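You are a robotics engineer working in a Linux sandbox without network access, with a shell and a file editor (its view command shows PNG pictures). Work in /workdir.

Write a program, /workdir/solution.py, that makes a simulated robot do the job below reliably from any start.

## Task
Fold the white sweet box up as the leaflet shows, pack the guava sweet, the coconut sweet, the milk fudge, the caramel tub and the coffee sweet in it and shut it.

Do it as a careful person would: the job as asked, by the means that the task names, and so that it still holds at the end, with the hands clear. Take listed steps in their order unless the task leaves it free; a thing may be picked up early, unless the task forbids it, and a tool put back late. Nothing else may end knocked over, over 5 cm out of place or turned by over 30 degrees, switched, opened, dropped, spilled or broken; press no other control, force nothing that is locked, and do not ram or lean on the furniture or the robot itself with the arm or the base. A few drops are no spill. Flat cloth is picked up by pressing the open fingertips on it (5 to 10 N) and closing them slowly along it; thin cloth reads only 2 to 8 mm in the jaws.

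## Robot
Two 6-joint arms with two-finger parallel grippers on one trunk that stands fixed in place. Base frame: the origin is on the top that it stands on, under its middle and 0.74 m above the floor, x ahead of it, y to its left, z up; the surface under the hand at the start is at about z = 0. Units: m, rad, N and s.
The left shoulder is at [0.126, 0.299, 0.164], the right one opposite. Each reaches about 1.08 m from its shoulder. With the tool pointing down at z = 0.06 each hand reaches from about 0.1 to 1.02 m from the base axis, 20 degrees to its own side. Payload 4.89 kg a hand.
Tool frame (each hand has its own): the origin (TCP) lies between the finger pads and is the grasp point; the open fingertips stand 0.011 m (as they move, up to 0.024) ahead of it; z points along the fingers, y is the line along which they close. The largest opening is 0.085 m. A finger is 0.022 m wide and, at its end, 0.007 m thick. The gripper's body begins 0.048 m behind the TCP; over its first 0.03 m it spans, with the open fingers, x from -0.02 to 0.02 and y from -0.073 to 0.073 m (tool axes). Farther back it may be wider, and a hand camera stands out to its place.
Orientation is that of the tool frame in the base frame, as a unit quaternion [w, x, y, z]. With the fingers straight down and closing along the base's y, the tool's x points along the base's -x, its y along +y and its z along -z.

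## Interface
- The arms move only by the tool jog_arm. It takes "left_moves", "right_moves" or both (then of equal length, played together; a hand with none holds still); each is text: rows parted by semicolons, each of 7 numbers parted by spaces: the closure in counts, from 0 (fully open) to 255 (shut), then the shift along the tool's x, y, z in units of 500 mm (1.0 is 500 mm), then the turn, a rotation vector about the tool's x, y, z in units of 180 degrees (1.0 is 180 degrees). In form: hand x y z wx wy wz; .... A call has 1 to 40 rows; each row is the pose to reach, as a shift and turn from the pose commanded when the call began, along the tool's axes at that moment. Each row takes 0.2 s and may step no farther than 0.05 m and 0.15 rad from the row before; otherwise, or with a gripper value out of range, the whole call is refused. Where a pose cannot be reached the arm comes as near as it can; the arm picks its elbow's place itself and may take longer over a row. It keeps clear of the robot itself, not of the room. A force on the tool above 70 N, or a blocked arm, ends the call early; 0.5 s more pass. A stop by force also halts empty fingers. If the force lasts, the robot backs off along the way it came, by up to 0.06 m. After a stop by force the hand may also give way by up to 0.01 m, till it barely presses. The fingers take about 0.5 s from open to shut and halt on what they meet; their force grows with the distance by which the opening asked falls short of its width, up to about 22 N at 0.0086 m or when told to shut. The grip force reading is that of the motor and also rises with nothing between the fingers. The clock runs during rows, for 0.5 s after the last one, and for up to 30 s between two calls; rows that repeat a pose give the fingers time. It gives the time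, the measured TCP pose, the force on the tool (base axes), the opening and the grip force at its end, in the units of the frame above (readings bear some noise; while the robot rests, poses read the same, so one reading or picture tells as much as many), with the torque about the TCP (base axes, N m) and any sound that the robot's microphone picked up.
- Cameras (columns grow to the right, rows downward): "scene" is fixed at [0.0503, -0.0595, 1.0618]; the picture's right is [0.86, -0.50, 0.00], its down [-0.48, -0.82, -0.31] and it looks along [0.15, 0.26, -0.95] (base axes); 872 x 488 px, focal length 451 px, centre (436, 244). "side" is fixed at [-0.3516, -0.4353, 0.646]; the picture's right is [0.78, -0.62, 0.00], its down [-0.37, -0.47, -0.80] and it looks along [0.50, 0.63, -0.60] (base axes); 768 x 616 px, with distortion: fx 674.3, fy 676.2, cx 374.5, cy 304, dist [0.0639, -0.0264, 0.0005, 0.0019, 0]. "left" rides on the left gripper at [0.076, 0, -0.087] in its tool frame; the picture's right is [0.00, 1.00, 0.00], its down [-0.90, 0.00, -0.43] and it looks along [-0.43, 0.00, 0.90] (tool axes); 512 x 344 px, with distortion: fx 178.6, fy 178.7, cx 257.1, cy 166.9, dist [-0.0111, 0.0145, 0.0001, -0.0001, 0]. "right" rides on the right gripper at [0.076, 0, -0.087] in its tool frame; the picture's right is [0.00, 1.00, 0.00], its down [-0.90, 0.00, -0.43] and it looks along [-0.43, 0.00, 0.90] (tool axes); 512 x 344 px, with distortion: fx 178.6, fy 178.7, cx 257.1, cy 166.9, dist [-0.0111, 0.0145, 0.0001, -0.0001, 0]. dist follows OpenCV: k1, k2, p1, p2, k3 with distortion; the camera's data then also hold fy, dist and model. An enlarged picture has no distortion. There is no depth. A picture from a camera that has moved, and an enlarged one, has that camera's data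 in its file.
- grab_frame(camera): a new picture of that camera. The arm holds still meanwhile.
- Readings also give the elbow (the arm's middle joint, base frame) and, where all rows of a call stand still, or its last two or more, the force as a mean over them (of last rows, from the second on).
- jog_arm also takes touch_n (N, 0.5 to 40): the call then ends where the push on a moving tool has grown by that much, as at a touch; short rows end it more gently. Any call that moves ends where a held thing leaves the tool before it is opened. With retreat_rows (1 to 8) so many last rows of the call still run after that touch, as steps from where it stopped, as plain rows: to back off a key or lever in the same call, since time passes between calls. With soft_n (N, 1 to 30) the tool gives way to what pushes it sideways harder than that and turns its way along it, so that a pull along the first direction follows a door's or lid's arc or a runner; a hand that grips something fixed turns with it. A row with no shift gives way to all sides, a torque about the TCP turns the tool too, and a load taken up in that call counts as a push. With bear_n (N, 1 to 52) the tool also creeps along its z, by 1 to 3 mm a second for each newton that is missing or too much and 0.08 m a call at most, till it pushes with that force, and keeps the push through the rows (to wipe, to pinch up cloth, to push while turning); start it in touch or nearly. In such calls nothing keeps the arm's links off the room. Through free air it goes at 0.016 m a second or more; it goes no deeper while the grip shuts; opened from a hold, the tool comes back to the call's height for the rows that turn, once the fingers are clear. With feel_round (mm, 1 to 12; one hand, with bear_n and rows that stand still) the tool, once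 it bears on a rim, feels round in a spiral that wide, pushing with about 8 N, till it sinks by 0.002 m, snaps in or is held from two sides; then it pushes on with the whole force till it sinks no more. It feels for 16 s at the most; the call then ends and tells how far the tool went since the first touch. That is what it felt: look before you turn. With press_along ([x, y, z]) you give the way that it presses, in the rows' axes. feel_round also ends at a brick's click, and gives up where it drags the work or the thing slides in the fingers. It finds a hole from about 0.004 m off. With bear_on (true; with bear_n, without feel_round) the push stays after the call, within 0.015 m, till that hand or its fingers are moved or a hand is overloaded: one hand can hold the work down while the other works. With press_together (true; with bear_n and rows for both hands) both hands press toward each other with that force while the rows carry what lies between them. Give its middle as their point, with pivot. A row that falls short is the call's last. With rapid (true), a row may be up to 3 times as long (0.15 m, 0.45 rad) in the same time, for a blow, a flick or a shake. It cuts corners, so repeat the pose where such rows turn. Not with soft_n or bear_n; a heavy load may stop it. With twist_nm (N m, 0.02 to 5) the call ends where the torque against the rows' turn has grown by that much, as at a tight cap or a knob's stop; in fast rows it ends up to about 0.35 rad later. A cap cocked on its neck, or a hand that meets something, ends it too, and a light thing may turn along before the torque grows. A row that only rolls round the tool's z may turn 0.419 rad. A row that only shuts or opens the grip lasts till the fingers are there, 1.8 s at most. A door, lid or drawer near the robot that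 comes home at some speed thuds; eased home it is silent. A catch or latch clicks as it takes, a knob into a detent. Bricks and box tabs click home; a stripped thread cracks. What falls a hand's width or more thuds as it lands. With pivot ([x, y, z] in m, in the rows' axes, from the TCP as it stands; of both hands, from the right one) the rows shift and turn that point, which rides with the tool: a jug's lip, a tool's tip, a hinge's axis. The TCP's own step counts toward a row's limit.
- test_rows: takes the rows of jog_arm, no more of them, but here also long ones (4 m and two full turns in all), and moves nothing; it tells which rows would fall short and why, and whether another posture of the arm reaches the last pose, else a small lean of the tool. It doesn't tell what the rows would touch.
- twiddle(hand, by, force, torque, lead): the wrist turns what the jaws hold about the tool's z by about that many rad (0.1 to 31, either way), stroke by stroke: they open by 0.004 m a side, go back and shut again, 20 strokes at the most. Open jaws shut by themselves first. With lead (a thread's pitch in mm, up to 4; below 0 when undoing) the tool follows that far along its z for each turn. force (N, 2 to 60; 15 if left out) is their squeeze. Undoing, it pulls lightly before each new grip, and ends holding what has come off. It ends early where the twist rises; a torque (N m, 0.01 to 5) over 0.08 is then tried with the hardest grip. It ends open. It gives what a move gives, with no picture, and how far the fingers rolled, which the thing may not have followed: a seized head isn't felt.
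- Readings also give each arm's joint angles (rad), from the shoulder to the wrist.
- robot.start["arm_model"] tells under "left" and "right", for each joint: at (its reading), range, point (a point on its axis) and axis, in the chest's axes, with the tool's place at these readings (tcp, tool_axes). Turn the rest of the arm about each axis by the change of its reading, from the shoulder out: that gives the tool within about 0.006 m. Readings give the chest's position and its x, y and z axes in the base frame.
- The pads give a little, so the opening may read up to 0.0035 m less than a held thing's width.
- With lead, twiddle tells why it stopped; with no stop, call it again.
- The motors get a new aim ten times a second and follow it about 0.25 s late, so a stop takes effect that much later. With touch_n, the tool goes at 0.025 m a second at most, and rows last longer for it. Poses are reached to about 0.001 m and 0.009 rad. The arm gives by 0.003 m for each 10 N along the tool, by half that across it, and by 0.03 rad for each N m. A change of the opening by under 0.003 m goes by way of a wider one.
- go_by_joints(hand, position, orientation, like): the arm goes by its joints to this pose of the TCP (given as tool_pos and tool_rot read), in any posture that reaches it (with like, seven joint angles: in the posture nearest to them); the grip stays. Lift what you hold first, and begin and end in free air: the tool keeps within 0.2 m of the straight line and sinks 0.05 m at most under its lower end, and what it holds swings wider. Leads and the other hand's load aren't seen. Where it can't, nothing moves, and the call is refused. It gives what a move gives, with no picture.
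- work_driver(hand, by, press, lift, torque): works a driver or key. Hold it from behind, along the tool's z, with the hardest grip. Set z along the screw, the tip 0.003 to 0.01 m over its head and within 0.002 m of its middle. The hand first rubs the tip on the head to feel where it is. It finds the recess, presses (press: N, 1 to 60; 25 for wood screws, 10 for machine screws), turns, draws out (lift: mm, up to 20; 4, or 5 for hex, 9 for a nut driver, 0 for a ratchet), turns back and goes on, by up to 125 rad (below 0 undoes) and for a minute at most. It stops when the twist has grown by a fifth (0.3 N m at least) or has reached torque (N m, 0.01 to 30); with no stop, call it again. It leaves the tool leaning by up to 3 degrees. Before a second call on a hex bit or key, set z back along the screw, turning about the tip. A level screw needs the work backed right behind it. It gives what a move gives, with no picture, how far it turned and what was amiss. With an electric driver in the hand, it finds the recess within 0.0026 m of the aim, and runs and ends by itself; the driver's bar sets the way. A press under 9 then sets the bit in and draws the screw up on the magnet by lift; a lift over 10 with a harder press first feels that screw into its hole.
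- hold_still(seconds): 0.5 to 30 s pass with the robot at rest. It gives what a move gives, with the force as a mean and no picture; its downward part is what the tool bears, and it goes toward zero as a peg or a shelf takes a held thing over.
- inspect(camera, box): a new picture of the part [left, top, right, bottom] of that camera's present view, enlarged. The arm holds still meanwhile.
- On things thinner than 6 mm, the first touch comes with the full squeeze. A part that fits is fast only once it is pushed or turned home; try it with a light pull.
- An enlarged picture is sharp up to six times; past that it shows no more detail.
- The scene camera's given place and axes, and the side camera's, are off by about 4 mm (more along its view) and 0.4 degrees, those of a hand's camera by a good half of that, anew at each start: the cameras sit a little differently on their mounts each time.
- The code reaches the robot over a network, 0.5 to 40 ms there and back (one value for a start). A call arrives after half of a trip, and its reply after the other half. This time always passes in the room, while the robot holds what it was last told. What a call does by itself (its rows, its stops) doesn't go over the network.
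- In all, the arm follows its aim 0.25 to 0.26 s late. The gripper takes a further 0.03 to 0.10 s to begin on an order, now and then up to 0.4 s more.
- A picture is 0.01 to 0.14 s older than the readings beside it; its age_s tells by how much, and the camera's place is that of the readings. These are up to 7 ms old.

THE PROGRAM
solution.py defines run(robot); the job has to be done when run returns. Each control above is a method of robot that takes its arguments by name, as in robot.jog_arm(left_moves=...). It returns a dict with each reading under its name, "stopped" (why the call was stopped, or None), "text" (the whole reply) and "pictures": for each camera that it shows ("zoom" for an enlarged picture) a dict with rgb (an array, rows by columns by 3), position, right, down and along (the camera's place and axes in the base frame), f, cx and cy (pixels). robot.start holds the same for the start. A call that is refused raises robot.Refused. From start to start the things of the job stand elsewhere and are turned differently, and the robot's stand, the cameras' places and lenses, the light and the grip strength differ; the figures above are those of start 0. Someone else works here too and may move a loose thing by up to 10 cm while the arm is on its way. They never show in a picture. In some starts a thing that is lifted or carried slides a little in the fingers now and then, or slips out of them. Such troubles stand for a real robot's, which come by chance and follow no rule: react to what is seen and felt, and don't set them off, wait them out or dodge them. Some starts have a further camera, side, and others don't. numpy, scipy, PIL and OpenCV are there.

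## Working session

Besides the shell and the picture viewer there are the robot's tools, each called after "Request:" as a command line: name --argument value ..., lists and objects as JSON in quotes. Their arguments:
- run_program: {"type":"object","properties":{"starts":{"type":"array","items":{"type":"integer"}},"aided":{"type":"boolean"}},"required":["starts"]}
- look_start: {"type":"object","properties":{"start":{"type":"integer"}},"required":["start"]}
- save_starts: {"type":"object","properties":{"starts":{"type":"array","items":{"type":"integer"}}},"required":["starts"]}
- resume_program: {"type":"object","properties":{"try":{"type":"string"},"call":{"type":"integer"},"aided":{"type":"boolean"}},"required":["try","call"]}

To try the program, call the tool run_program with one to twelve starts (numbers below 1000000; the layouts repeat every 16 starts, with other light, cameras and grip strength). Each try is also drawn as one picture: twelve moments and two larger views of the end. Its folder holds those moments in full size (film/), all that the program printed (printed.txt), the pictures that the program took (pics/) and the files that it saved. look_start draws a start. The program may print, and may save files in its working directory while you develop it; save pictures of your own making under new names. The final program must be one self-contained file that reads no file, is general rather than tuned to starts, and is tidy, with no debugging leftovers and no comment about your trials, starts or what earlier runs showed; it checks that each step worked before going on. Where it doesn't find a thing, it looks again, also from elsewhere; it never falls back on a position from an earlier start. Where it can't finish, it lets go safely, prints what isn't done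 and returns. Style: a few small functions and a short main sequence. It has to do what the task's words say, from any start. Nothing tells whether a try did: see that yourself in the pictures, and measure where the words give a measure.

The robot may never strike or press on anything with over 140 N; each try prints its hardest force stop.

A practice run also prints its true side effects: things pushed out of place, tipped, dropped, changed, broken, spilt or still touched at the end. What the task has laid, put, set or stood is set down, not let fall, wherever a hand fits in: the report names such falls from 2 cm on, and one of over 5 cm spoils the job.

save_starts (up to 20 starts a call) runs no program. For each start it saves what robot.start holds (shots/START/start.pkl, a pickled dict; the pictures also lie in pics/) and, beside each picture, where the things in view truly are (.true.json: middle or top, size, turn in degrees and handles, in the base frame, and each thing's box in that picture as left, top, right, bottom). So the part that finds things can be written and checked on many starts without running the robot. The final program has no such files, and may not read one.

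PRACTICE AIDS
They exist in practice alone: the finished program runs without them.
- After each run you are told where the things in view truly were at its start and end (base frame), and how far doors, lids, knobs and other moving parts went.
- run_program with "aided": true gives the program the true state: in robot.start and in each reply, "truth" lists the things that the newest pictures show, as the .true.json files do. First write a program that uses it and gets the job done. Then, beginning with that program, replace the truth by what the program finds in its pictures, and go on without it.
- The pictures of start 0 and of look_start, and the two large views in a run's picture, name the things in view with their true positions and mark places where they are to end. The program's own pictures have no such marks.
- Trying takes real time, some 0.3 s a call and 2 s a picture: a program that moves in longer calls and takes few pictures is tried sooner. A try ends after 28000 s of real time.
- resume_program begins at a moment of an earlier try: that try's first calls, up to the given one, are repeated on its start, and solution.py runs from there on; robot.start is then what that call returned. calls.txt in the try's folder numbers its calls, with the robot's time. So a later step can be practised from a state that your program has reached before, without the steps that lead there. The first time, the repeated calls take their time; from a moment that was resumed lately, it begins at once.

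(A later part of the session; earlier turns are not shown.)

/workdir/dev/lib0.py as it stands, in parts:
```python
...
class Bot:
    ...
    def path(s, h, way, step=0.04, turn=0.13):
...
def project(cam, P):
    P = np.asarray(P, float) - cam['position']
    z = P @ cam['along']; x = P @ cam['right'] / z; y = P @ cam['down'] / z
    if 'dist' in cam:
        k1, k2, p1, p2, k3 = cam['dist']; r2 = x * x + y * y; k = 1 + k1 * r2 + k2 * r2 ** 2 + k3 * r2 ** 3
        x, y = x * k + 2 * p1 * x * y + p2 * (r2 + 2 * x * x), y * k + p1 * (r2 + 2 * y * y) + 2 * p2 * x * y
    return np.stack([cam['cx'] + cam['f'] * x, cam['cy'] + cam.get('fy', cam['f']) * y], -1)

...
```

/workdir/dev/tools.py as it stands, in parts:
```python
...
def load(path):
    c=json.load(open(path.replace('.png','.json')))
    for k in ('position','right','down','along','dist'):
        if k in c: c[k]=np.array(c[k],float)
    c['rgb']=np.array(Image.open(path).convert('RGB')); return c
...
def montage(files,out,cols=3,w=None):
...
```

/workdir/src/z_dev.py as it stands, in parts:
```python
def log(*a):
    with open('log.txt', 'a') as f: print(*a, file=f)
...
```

Request:
run_program --starts '[3,13,14]' --aided true

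```text
start 3: the program ran to its end; ended at 209 s after 91 calls; force stops 0; side effects: sweet box is still touched; sweet box inner is still touched; sweet box left front ear is still touched; picture: runs/042_start3/film.png
truly, at the start (base frame, m): white sweet box middle [0.107, 0.16, 0.002], turned 172.0 degrees; guava sweet middle [0.331, 0.303, 0.018], turned -87.0 degrees; white sweet box inside top [0.107, 0.159, 0.003], turned 172.0 degrees; coconut sweet middle [0.329, 0.213, 0.018], turned -91.0 degrees; milk fudge middle [0.327, 0.123, 0.018], turned -97.0 degrees; caramel tub middle [0.324, 0.033, 0.018], turned -91.0 degrees; coffee sweet middle [0.322, -0.057, 0.018], turned -88.0 degrees; sweet box leaflet middle [0.529, 0.156, 0.133], turned -90.0 degrees; yellow face cloth middle [0.356, 0.613, 0.02], its own corners [[0.258, 0.627, 0.003], [0.335, 0.555, 0.003], [0.529, 0.632, 0.003], [0.325, 0.723, 0.005]], 34% lying open; sweets board middle [0.327, 0.123, 0.005], turned -91.0 degrees; white sweet box left side middle [0.223, 0.144, 0.002], turned to 0.0 degrees (shut 90.0, open 0.0); white sweet box left back ear middle [0.207, 0.037, 0.002], turned to 0.0 degrees (shut 90.0, open 0.0); white sweet box left front ear middle [0.238, 0.253, 0.002], turned to -0.0 degrees (shut 90.0, open 0.0); white sweet box left lid wing middle [0.182, -0.068, 0.002], turned to 0.0 degrees (shut 90.0, open 0.0)
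truly, at the end (base frame, m): white sweet box middle [0.03, 0.204, 0.001], turned 90.0 degrees; guava sweet middle [0.331, 0.303, 0.018], turned -87.0 degrees; white sweet box inside top [0.029, 0.204, 0.003], turned 90.0 degrees; coconut sweet middle [0.329, 0.213, 0.018], turned -91.0 degrees; milk fudge middle [0.327, 0.123, 0.018], turned -97.0 degrees; caramel tub middle [0.324, 0.033, 0.018], turned -91.0 degrees; coffee sweet middle [0.322, -0.057, 0.018], turned -88.0 degrees; white sweet box back wall middle [-0.078, 0.203, 0.002], turned to 0.3 degrees (shut 90.0, open 0.0); white sweet box left front ear middle [0.112, 0.143, 0.025], turned to 87.9 degrees (shut 90.0, open 0.0); white sweet box inner wall middle [0.133, 0.204, 0.038], turned to 3.5 degrees (shut 90.0, open 0.0); white sweet box wall top middle [0.156, 0.204, 0.023], turned to 121.5 degrees (shut 90.0, open 0.0); white sweet box front wall middle [0.137, 0.204, 0.012], turned to 23.9 degrees (shut 90.0, open 0.0); white sweet box left back ear middle [-0.049, 0.14, 0.025], turned to 91.9 degrees (shut 90.0, open 0.0); white sweet box right back ear middle [-0.077, 0.301, 0.026], turned to -14.6 degrees (shut 90.0, open 0.0); white sweet box left side middle [0.031, 0.113, 0.026], turned to 91.9 degrees (shut 90.0, open 0.0); white sweet box right side middle [0.03, 0.294, 0.026], turned to 91.9 degrees (shut 90.0, open 0.0)
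truly, parts that move: white sweet box left side turns from 90 (shut) to 0 (open) degrees: 0 at the start, 0 to 161.3 on the way, 91.9 at the end; white sweet box left back ear turns from 90 (shut) to 0 (open) degrees: 0 at the start, -78.9 to 172 on the way, 91.9 at the end; white sweet box left front ear turns from 90 (shut) to 0 (open) degrees: -0 at the start, -78.9 to 172 on the way, 87.9 at the end; white sweet box left lid wing turns from 90 (shut) to 0 (open) degrees: 0 at the start, 0 to 0.1 on the way, 0.1 at the end; white sweet box right side turns from 90 (shut) to 0 (open) degrees: 0 at the start, 0 to 161.4 on the way, 91.9 at the end; white sweet box right back ear turns from 90 (shut) to 0 (open) degrees: 0 at the start, -78.9 to 18.4 on the way, -14.6 at the end; white sweet box right front ear turns from 90 (shut) to 0 (open) degrees: -0 at the start, -78.8 to 172 on the way, 89.1 at the end; white sweet box right lid wing turns from 90 (shut) to 0 (open) degrees: 0 at the start, 0 to 0.4 on the way, 0.4 at the end
FAILED the front wall is not between the fingers

start 13: the program ran to its end; ended at 394 s after 164 calls; force stops 0; side effects: none; picture: runs/042_start13/film.png
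truly, at the start (base frame, m): white sweet box middle [0.032, 0.201, 0.002], turned 156.0 degrees; guava sweet middle [0.243, 0.108, 0.018], turned 90.0 degrees; white sweet box inside top [0.031, 0.199, 0.003], turned 156.0 degrees; coconut sweet middle [0.249, 0.198, 0.018], turned 86.0 degrees; milk fudge middle [0.255, 0.288, 0.018], turned 80.0 degrees; caramel tub middle [0.261, 0.378, 0.018], turned 86.0 degrees; coffee sweet middle [0.267, 0.468, 0.018], turned 89.0 degrees; sweet box leaflet middle [0.444, 0.213, 0.133], turned -87.0 degrees; yellow face cloth middle [0.306, 0.663, 0.02], its own corners [[0.208, 0.677, 0.003], [0.285, 0.605, 0.003], [0.479, 0.682, 0.003], [0.275, 0.773, 0.005]], 34% lying open; sweets board middle [0.255, 0.288, 0.005], turned 86.0 degrees; white sweet box left side middle [0.138, 0.153, 0.002], turned to 0.0 degrees (shut 90.0, open 0.0); white sweet box left front ear middle [0.183, 0.253, 0.002], turned to -0.0 degrees (shut 90.0, open 0.0); white sweet box left back ear middle [0.093, 0.054, 0.002], turned to 0.0 degrees (shut 90.0, open 0.0)
truly, at the end (base frame, m): white sweet box middle [0.093, 0.194, 0.002], turned 90.0 degrees; guava sweet middle [0.133, 0.221, 0.012], turned 84.0 degrees; white sweet box inside top [0.091, 0.194, 0.003], turned 90.0 degrees; coconut sweet middle [0.061, 0.246, 0.012], turned 83.0 degrees; milk fudge middle [0.061, 0.196, 0.012], turned 90.0 degrees; caramel tub middle [0.058, 0.142, 0.012], turned 88.0 degrees; coffee sweet middle [0.117, 0.165, 0.012], turned 90.0 degrees; white sweet box wall top middle [0.174, 0.195, 0.051], turned to 84.2 degrees (shut 90.0, open 0.0); white sweet box lid middle [0.086, 0.194, 0.05], turned to 92.7 degrees (shut 90.0, open 0.0); white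 sweet box lid flap middle [0.166, 0.195, 0.03], turned to 86.9 degrees (shut 90.0, open 0.0); white sweet box inner wall middle [0.17, 0.195, 0.027], turned to 95.0 degrees (shut 90.0, open 0.0); white sweet box front wall middle [0.178, 0.195, 0.026], turned to 89.4 degrees (shut 90.0, open 0.0); white sweet box right front ear middle [0.174, 0.257, 0.026], turned to 89.6 degrees (shut 90.0, open 0.0); white sweet box left front ear middle [0.174, 0.133, 0.026], turned to 89.6 degrees (shut 90.0, open 0.0); white sweet box back wall middle [0.008, 0.194, 0.026], turned to 87.4 degrees (shut 90.0, open 0.0); white sweet box right lid wing middle [0.089, 0.282, 0.031], turned to 87.9 degrees (shut 90.0, open 0.0)
truly, parts that move: white sweet box left side turns from 90 (shut) to 0 (open) degrees: 0 at the start, 0 to 161.2 on the way, 90.2 at the end; white sweet box left front ear turns from 90 (shut) to 0 (open) degrees: -0 at the start, -78.9 to 172 on the way, 89.6 at the end; white sweet box left back ear turns from 90 (shut) to 0 (open) degrees: 0 at the start, -78.9 to 172 on the way, 89.4 at the end; white sweet box right back ear turns from 90 (shut) to 0 (open) degrees: 0 at the start, -78.9 to 172 on the way, 89.4 at the end; white sweet box right side turns from 90 (shut) to 0 (open) degrees: 0 at the start, 0 to 161.6 on the way, 90.2 at the end; white sweet box right lid wing turns from 90 (shut) to 0 (open) degrees: 0 at the start, 0 to 147.5 on the way, 87.9 at the end; white sweet box back wall turns from 90 (shut) to 0 (open) degrees: -0 at the start, -0.1 to 90.5 on the way, 87.4 at the end; white sweet box right front ear turns from 90 (shut) to 0 (open) degrees: -0 at the start, -78.9 to 172 on the way, 89.6 at the end

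start 14: the program ran to its end; ended at 6 s after 1 calls; force stops 0; side effects: pressed on terrace rail with the arm or base; picture: runs/042_start14/film.png
truly, at the start (base frame, m): white sweet box middle [0.026, -0.148, 0.002], turned -179.0 degrees; guava sweet middle [0.244, 0.044, 0.018], turned -81.0 degrees; white sweet box inside top [0.026, -0.15, 0.003], turned -179.0 degrees; coconut sweet middle [0.252, -0.046, 0.018], turned -85.0 degrees; milk fudge middle [0.26, -0.136, 0.018], turned -91.0 degrees; caramel tub middle [0.268, -0.225, 0.018], turned -85.0 degrees; coffee sweet middle [0.277, -0.315, 0.018], turned -82.0 degrees; sweet box leaflet middle [0.44, -0.107, 0.133], turned -88.0 degrees; red sock middle [0.295, -0.603, 0.008], its own corners (two of the hem, then the upper outer ends) [[0.153, -0.571, 0.012], [0.289, -0.669, 0.008], [0.446, -0.591, 0.011], [0.418, -0.542, 0.016]], the middle of its top edge [0.266, -0.599, 0.006], 100% lying open; red sock middle [0.295, -0.599, 0.002], its own corners (two of the hem, then the upper outer ends) [[0.152, -0.567, 0.004], [0.289, -0.666, 0.002], [0.447, -0.588, 0.003], [0.417, -0.536, 0.006]], the middle of its top edge [0.266, -0.595, 0.001], 100% lying open; sweets board middle [0.26, -0.136, 0.005], turned -85.0 degrees; white sweet box left lid wing middle [0.135, -0.362, 0.002], turned to 0.0 degrees (shut 90.0, open 0.0); white sweet box left side middle [0.142, -0.146, 0.002], turned to 0.0 degrees (shut 90.0, open 0.0); white sweet box left front ear middle [0.14, -0.036, 0.002], turned to -0.0 degrees (shut 90.0, open 0.0)
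truly, at the end (base frame, m): white sweet box middle [0.026, -0.148, 0.002], turned -179.0 degrees; guava sweet middle [0.244, 0.044, 0.018], turned -81.0 degrees; white sweet box inside top [0.026, -0.15, 0.003], turned -179.0 degrees; coconut sweet middle [0.252, -0.046, 0.018], turned -85.0 degrees; milk fudge middle [0.26, -0.136, 0.018], turned -91.0 degrees; caramel tub middle [0.268, -0.225, 0.018], turned -85.0 degrees; coffee sweet middle [0.277, -0.315, 0.018], turned -82.0 degrees; white sweet box inner wall middle [0.023, 0.016, 0.002], turned to 0.0 degrees (shut 90.0, open 0.0); white sweet box right front ear middle [-0.092, -0.04, 0.002], turned to -0.0 degrees (shut 90.0, open 0.0); white sweet box wall top middle [0.024, -0.011, 0.002], turned to -0.0 degrees (shut 90.0, open 0.0); white sweet box front wall middle [0.024, -0.039, 0.002], turned to -0.0 degrees (shut 90.0, open 0.0); red sock middle [0.295, -0.603, 0.008], its own corners (two of the hem, then the upper outer ends) [[0.153, -0.571, 0.012], [0.289, -0.669, 0.008], [0.446, -0.591, 0.011], [0.418, -0.542, 0.016]], the middle of its top edge [0.266, -0.599, 0.006], 100% lying open; red sock middle [0.295, -0.599, 0.002], its own corners (two of the hem, then the upper outer ends) [[0.152, -0.567, 0.004], [0.289, -0.666, 0.002], [0.447, -0.588, 0.003], [0.417, -0.536, 0.006]], the middle of its top edge [0.266, -0.595, 0.001], 100% lying open; white sweet box left front ear middle [0.14, -0.036, 0.002], turned to -0.0 degrees (shut 90.0, open 0.0); white sweet box right side middle [-0.09, -0.15, 0.002], turned to 0.0 degrees (shut 90.0, open 0.0); white sweet box left lid wing middle [0.135, -0.362, 0.002], turned to 0.0 degrees (shut 90.0, open 0.0)
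truly, parts that move: white sweet box left lid wing turns from 90 (shut) to 0 (open) degrees: 0 at the start, 0 to 0 on the way, 0 at the end; white sweet box left side turns from 90 (shut) to 0 (open) degrees: 0 at the start, 0 to 0 on the way, 0 at the end; white sweet box left front ear turns from 90 (shut) to 0 (open) degrees: -0 at the start, -0 to -0 on the way, -0 at the end; white sweet box inner wall turns from 90 (shut) to 0 (open) degrees: 0 at the start, 0 to 0 on the way, 0 at the end; white sweet box right front ear turns from 90 (shut) to 0 (open) degrees: -0 at the start, -0 to -0 on the way, -0 at the end; white sweet box wall top turns from 90 (shut) to 0 (open) degrees: -0 at the start, -0 to -0 on the way, -0 at the end; white sweet box front wall turns from 90 (shut) to 0 (open) degrees: -0 at the start, -0 to -0 on the way, -0 at the end; white sweet box right side turns from 90 (shut) to 0 (open) degrees: 0 at the start, 0 to 0 on the way, 0 at the end
FAILED stopped in row 25 (left hand): the arm was blocked (upper arm on something outside); the commanded pose is now the measured one
```

```bash
cd /workdir; cat > last.sh <<'E'
#!/bin/bash
# last.sh run-glob [width] [grep]
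cd /workdir; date; for d in $(ls -d runs/$1*/); do echo $d; grep -E "${3:-.}" $d/log.txt | sed -E 's/ +/ /g; s/\[ /[/g' | sed -E "s/(rbe|lbe|rfe|lfe|rs|ls|fw|wt|iw|llw|rlw)=(87|88|89|90|91|92|93|94);? ?//g" | cut -c1-${2:-200}; done
E
./last.sh 042_start3 170; tail -1 runs/042_start14/states.txt | cut -c1-900
```

```text
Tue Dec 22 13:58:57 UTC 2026
runs/042_start3/
edge 0.28972578026024015
[15.1] pin r: p=[143,128,29] F=[1.6,-2.8,10.8] w=0.2 || BOX [107,160,2] -8 t0
[17.6] drag r: p=[47,154,29] F=[2.5,-2.8,12.1] w=0.2 || BOX [44,182,2] -6 t0
[21.2] pin r: p=[81,150,29] F=[1.1,-2.2,10.2] w=0.2 || BOX [44,181,2] -6 t0
[22.4] drag r: p=[65,152,29] F=[5.0,-1.4,9.9] w=0.2 || BOX [33,184,2] -6 t0
[26.0] pin r: p=[70,153,29] F=[1.7,-9.4,23.4] w=0.2 || BOX [33,184,2] -6 t0
 edge 0.4 r -2.7 f 12.5 z -2.7
[38.1] first l: p=[-100,221,49] F=[-11.8,5.1,2.9] w=0.0 || BOX [34,186,2] -6 t0; rs=33
[41.7] second l: p=[-84,219,63] F=[-11.2,3.0,8.6] w=0.0 || BOX [36,186,1] -7 t0; rs=56
[44.1] over l: p=[-25,212,38] F=[-14.5,6.6,24.1] w=0.0 || BOX [36,186,1] -7 t0; rbe=-78; rfe=-78; rs=161
[52.5] set l: p=[-78,218,101] F=[-0.1,-0.1,-0.2] w=0.0 || BOX [36,186,2] -7 t0; rbe=-44; rfe=-44; rs=95
[59.4] pinch side wall l: p=[-66,173,48] F=[0.3,0.5,0.8] w=3.2 || BOX [32,186,2] -6 t0; rbe=-44; rfe=-44; rs=84
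[60.5] carried l: p=[-63,170,49] F=[-0.2,0.9,-0.6] w=2.9 || BOX [30,193,2] 0 t0; rbe=-44; rfe=-44; 
[62.2] released l: p=[-74,170,111] F=[-0.5,0.1,0.3] w=43.8 || BOX [30,194,2] 0 t0; rbe=-44; rfe=-44; 
[66.5] pin l: p=[-14,205,28] F=[-5.5,5.9,27.8] w=0.0 || BOX [30,193,2] 0 t0; rbe=-44; rfe=-44; 
 edge 0.3 r -2.9 f 9.0 z -0.9
[75.1] first r: p=[166,146,50] F=[11.8,-4.1,1.6] w=0.2 || BOX [30,193,2] 0 t0; ls=32; rbe=-44; rfe=-44; 
[78.7] second r: p=[151,147,62] F=[10.8,-3.1,9.7] w=0.2 || BOX [30,193,1] 0 t0; ls=57; rbe=-44; rfe=-44; 
[81.0] over r: p=[88,149,38] F=[10.0,-2.1,20.4] w=0.2 || BOX [30,193,1] 0 t0; lbe=-77; lfe=-77; ls=161; rbe=-44; rfe=-44; 
[89.5] set r: p=[140,147,99] F=[0.1,-0.6,0.2] w=0.2 || BOX [30,193,2] 0 t0; lbe=-44; ls=95; rbe=-44; rfe=-44; 
[92.1] beside r: p=[193,75,33] F=[-0.3,0.6,0.2] w=8.1 || BOX [30,193,2] 0 t0; lbe=-44; ls=95; rbe=-44; rfe=-44; 
[95.8] swept r: p=[121,138,29] F=[0.0,-0.2,0.0] w=52.1 || BOX [29,192,2] -1 t0; lbe=149; lfe=-44; rbe=-44; rfe=-44; 
[97.8] pinched r: p=[119,138,33] F=[-3.3,1.6,0.2] w=8.3 || BOX [31,192,2] -1 t0; lbe=172; lfe=-44; rbe=-44; rfe=-44; 
[101.7] ear r: p=[108,131,94] F=[0.1,-0.2,-0.7] w=51.9 || BOX [30,192,2] -1 t0; rbe=-44; rfe=-44; 
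[108.5] pinch side wall r: p=[138,230,47] F=[1.0,0.4,5.5] w=3.0 || BOX [32,193,5] -1 t2; bw=2; lfe=-42; ls=71; rfe=-44; 
[110.6] beside l: p=[-134,76,33] F=[0.5,0.3,-0.9] w=8.3 || BOX [32,193,5] -1 t2; bw=2; lfe=-42; ls=71; rbe=-44; 
[114.4] swept l: p=[-63,137,32] F=[-4.0,-6.7,4.3] w=59.4 || BOX [29,211,6] -11 t2; bw=-10; fw=2; l=8; lfe=-16; ls=72; rbe=18; rs=122
[125.7] pinched l: p=[-62,138,35] F=[-5.2,-4.3,3.9] w=39.5 || BOX [29,211,5] -10 t1; bw=-5; fw=1; lfe=-21; ls=71; rbe=17; rs=110
[129.6] ear l: p=[-47,132,96] F=[0.3,0.5,0.1] w=52.5 || BOX [32,192,4] 0 t1; bw=1; lfe=-31; ls=70; rbe=-1; rs=95
[130.9] carried r: p=[137,192,45] F=[0.1,0.5,0.3] w=2.7 || BOX [31,154,4] 0 t1; lfe=-30; ls=70; rbe=-1; rfe=-43; rs=95
[133.2] beside l: p=[-133,268,34] F=[0.0,0.0,0.6] w=7.5 || BOX [31,154,4] 0 t1; lfe=-30; ls=70; rfe=-43; rs=95
[136.9] swept l: p=[-62,204,32] F=[-0.4,0.7,0.0] w=52.3 || BOX [32,150,5] 1 t1; iw=1; lfe=-20; ls=69; rbe=-15; rfe=147; wt=1
[139.2] pinched l: p=[-60,204,35] F=[3.2,1.1,0.3] w=8.5 || BOX [31,151,5] 0 t1; iw=1; lfe=-20; ls=69; rbe=-15; rfe=172; wt=1
[143.1] ear l: p=[-49,212,96] F=[0.0,-0.5,-0.5] w=52.0 || BOX [32,151,4] 0 t1; iw=1; lfe=-20; ls=69; rbe=-15; wt=1
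[149.5] carried r: p=[69,112,49] F=[-0.7,0.2,0.1] w=2.9 || BOX [29,204,5] -90 t2; bw=-2; iw=1; lfe=-32; wt=1
[151.2] released r: p=[68,100,110] F=[-0.2,-0.8,-1.0] w=44.0 || BOX [29,204,2] -90 t0; bw=-2; iw=1; lfe=-32; wt=1
[156.3] pin l: p=[-49,215,23] F=[-7.2,6.1,27.9] w=0.1 || BOX [29,204,1] -90 t0; iw=1; l=-2; lfe=-32; rbe=-15; wt=1
[158.1] beside r: p=[153,43,34] F=[-0.1,-0.6,0.1] w=8.2 || BOX [30,204,1] -90 t0; l=-2; lfe=-32; rbe=-15; wt=1
[161.8] swept r: p=[88,114,30] F=[0.5,0.9,0.2] w=51.9 || BOX [30,203,1] -90 t0; l=-2; lfe=146; rbe=-15; wt=1
[163.9] pinched r: p=[88,115,34] F=[0.7,-1.1,-0.8] w=8.6 || BOX [30,203,1] -90 t0; l=-2; lfe=172; rbe=-15; wt=1
[167.8] ear r: p=[95,128,97] F=[-0.3,-0.2,-0.1] w=52.7 || BOX [31,204,1] -90 t0; l=-2; rbe=-15; wt=1
 edge 1.1 r -1.5 f 7.1 z -0.3
[176.0] rolled r: p=[222,205,28] F=[4.2,0.8,-0.2] w=0.1 || BOX [31,203,1] -90 t0; fw=2; iw=1; rbe=-15; wt=1
[177.7] up16 r: p=[214,204,57] F=[7.4,-1.0,0.8] w=0.1 || BOX [31,203,1] -90 t0; fw=10; iw=9; rbe=-15; wt=10
[179.6] up30 r: p=[196,204,82] F=[4.9,0.3,2.8] w=0.1 || BOX [31,203,1] -90 t0; fw=17; iw=14; rbe=-15; wt=27
[181.5] up48 r: p=[172,205,103] F=[3.5,-1.2,1.7] w=0.1 || BOX [31,203,1] -90 t0; fw=34; iw=13; rbe=-15; wt=32
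[183.4] up66 r: p=[141,206,115] F=[2.2,-0.4,3.1] w=0.1 || BOX [31,203,1] -90 t0; fw=55; iw=11; rbe=-15; wt=34
[185.9] up r: p=[92,194,101] F=[0.6,-0.4,1.5] w=0.1 || BOX [31,203,1] -90 t0; iw=10; rbe=-15; wt=43
[189.4] at68.7 r: p=[109,193,88] F=[1.6,-0.3,2.9] w=48.9 || BOX [31,203,1] -90 t0; iw=11; rbe=-15; wt=53
[190.7] at56 r: p=[105,193,76] F=[1.0,2.2,3.6] w=48.9 || BOX [31,203,1] -90 t0; iw=11; rbe=-15; wt=72
[191.8] at43.4 r: p=[101,193,64] F=[-1.3,0.1,2.8] w=42.3 || BOX [31,203,1] -90 t0; iw=11; rbe=-15; 
[192.9] at32 r: p=[102,193,56] F=[-0.6,0.8,3.7] w=35.5 || BOX [31,203,1] -90 t0; iw=26; rbe=-15; wt=98
[194.0] at22 r: p=[102,192,46] F=[-1.8,-0.4,4.6] w=31.1 || BOX [31,203,1] -90 t0; iw=44; rbe=-15; wt=97
[195.1] at13 r: p=[102,192,37] F=[-2.1,0.9,3.1] w=31.1 || BOX [31,203,1] -90 t0; iw=52; rbe=-15; wt=97
[196.1] at8 r: p=[103,192,32] F=[-2.7,-1.0,3.0] w=27.4 || BOX [31,203,1] -90 t0; iw=59; rbe=-15; wt=97
[197.2] squeeze r: p=[106,193,32] F=[8.8,-3.5,6.2] w=22.5 || BOX [31,203,1] -90 t0; iw=77; rbe=-15; wt=86
[198.9] open r: p=[112,192,97] F=[-0.2,0.0,0.2] w=30.6 || BOX [32,203,1] -90 t0; fw=51; iw=37; rbe=-15; wt=55
[201.3] rim54 r: p=[109,204,78] F=[0.0,0.0,1.2] w=0.0 || BOX [32,203,1] -90 t0; fw=48; iw=48; rbe=-15; wt=71
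[202.4] rim51 r: p=[110,204,76] F=[-1.2,-0.3,5.0] w=0.0 || BOX [32,203,1] -90 t0; fw=48; iw=49; rbe=-15; wt=72
[203.5] rim49 r: p=[110,204,76] F=[-2.3,-2.3,10.4] w=0.0 || BOX [32,203,1] -90 t0; fw=47; iw=49; rbe=-15; wt=72
[204.7] rim47 r: p=[110,204,76] F=[-2.1,-4.9,13.9] w=0.0 || BOX [32,203,1] -90 t0; fw=47; iw=49; rbe=-15; wt=72
[205.8] rim45 r: p=[110,204,76] F=[-0.6,-4.8,16.4] w=0.0 || BOX [32,203,1] -90 t0; fw=47; iw=49; rbe=-15; wt=72
[209.2] pinch front wall r: p=[122,158,62] F=[28.8,-6.4,37.7] w=24.4 || BOX [30,204,1] -90 t0; fw=24; iw=4; rbe=-15; wt=122
FAILED the front wall is not between the fingers
[209.2] end r: p=[122,158,62] F=[28.8,-6.4,37.7] w=24.4 || BOX [30,204,1] -90 t0; fw=24; iw=4; rbe=-15; wt=122
[209.2] end l: p=[-48,214,23] F=[-4.5,2.3,28.5] w=0.1 || BOX [30,204,1] -90 t0; fw=24; iw=4; rbe=-15; wt=122
{"stopped": "stopped in row 25 (left hand): the arm was blocked (upper arm on something outside); the commanded pose is now the measured one", "time": 6.0, "left_tool_pos": [-0.088, 0.1664, 0.1929], "left_tool_rot": [0.005, 0.484, 0.875, 0.005], "left_contact_force": [0.4, -0.8, 0.1], "left_torque": [0.0, 0.03, 0.01], "left_grip_width": 0.0, "left_gripper_force": 24.1, "left_joint angles": [1.637, -0.534, 0.0, 2.347, 1.81, 1.583, 0.625], "left_elbow": [0.069, 0.6356, 0.5311], "right_tool_pos": [0.4252, -0.4971, 0.2776], "right_tool_rot": [0.0, 0.0, 1.0, 0.0], "right_contact_force": [-0.2, 0.1, -0.1], "right_torque": [0.0, -0.02, -0.02], "right_grip_width": 0.0853, "right_gripper_force": 0.1, "right_joint angles": [-0.576, -0.339, 0.0, 2.025, 1.686, 1.571, -0.576], "right_elbow": [-0.0533, -0.3356, 0.5645], "left joints allow a turn about the tool's z of": [3.665, -2.443], "the left upper
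```

View /workdir/runs/042_start14/film.png

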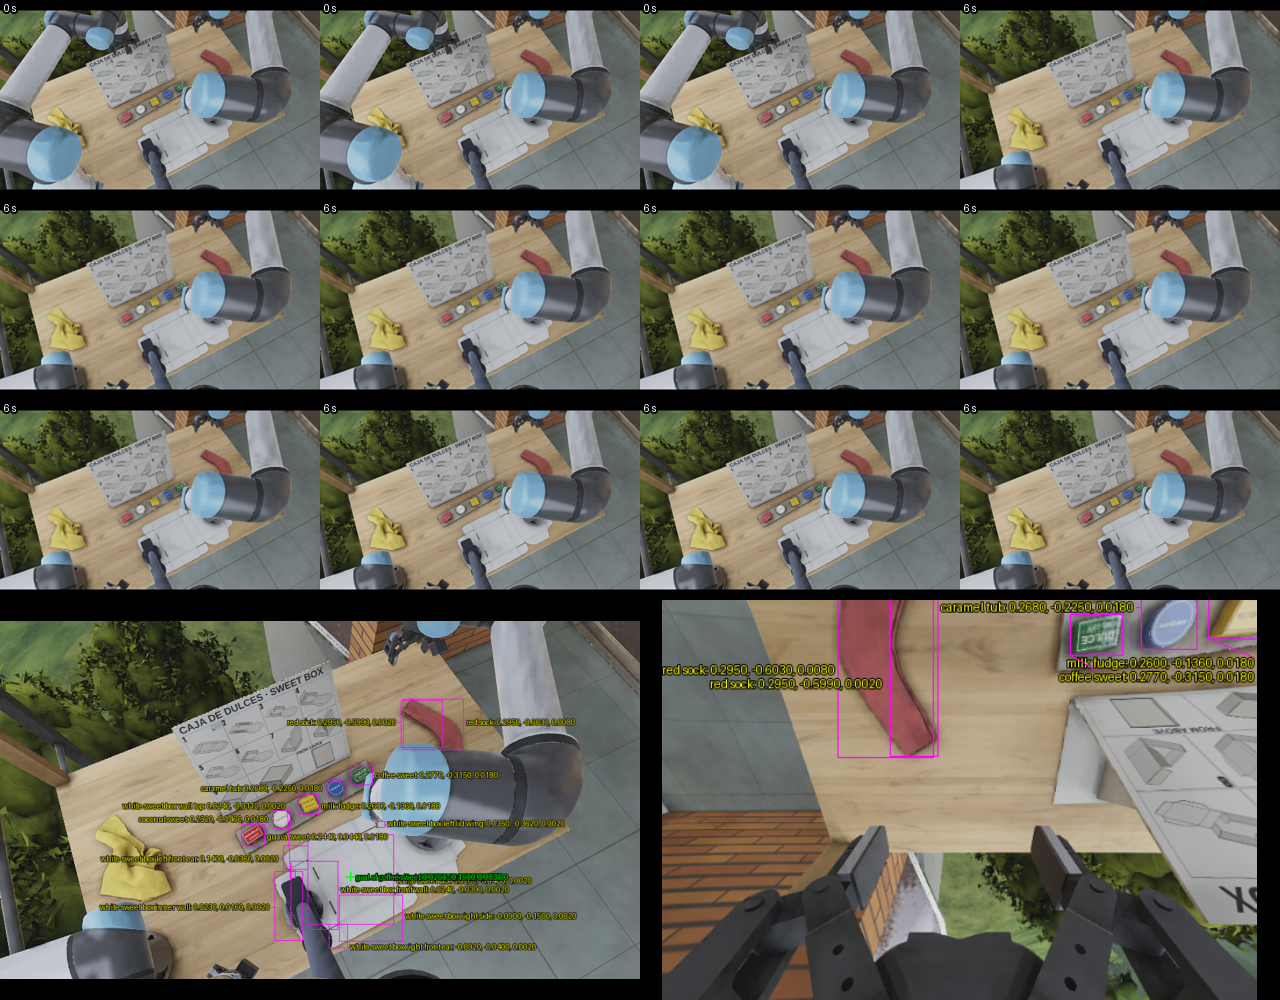

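```bash
cd /workdir; tail -1 runs/042_start14/states.txt | cut -c860-1200; python3 - <<'E'
import sys; sys.path.insert(0,'dev')
from tools import *
from PIL import ImageDraw
fs=[]
for i,c in ((14,'scene'),(0,'scene'),(7,'scene'),(15,'scene'),(2,'side'),(10,'scene')):
    cam=load(f'shots/{i}/pics/000_{c}.png'); im=Image.fromarray(cam['rgb']); d=ImageDraw.Draw(im); print(i,cam['position'])
    y=0.56 if i==14 else 0.86 if i in(0,) else 0.91
    for z,col in ((0.26,'red'),(0.36,'yellow')):
        uv=project(cam,np.array([[x,y,z] for x in np.linspace(-0.4,0.7,12)]))
        for u,v in uv: d.ellipse([u-2,v-2,u+2,v+2],fill=col)
    im.save(f'/tmp/r{i}.png'); fs.append(f'/tmp/r{i}.png')
montage(fs,'pics/rail.png',2,872)
E
```

```text
s z of": [3.665, -2.443], "the left upper arm leant on something, up to 245 N": "", "chest position": [-0.0002, 0.0002, 0.164], "chest axes": [[1.0, 0.0002, 0.0], [-0.0002, 1.0, 0.0], [0.0, 0.0, 1.0]], "hardest press of base, trunk or arm so far": "244 N", "stops so far": 1, "stopped in row 25 (left hand)": "the arm was blocked (upper arm 
14 [-0.0687 -0.0118  1.0095]
0 [ 0.0503 -0.0595  1.0618]
7 [-0.083  -0.1305  1.0059]
15 [-0.1055  0.0187  0.838 ]
2 [-0.5296 -0.4979  0.3687]
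10 [-0.1937 -0.0292  1.3896]
```

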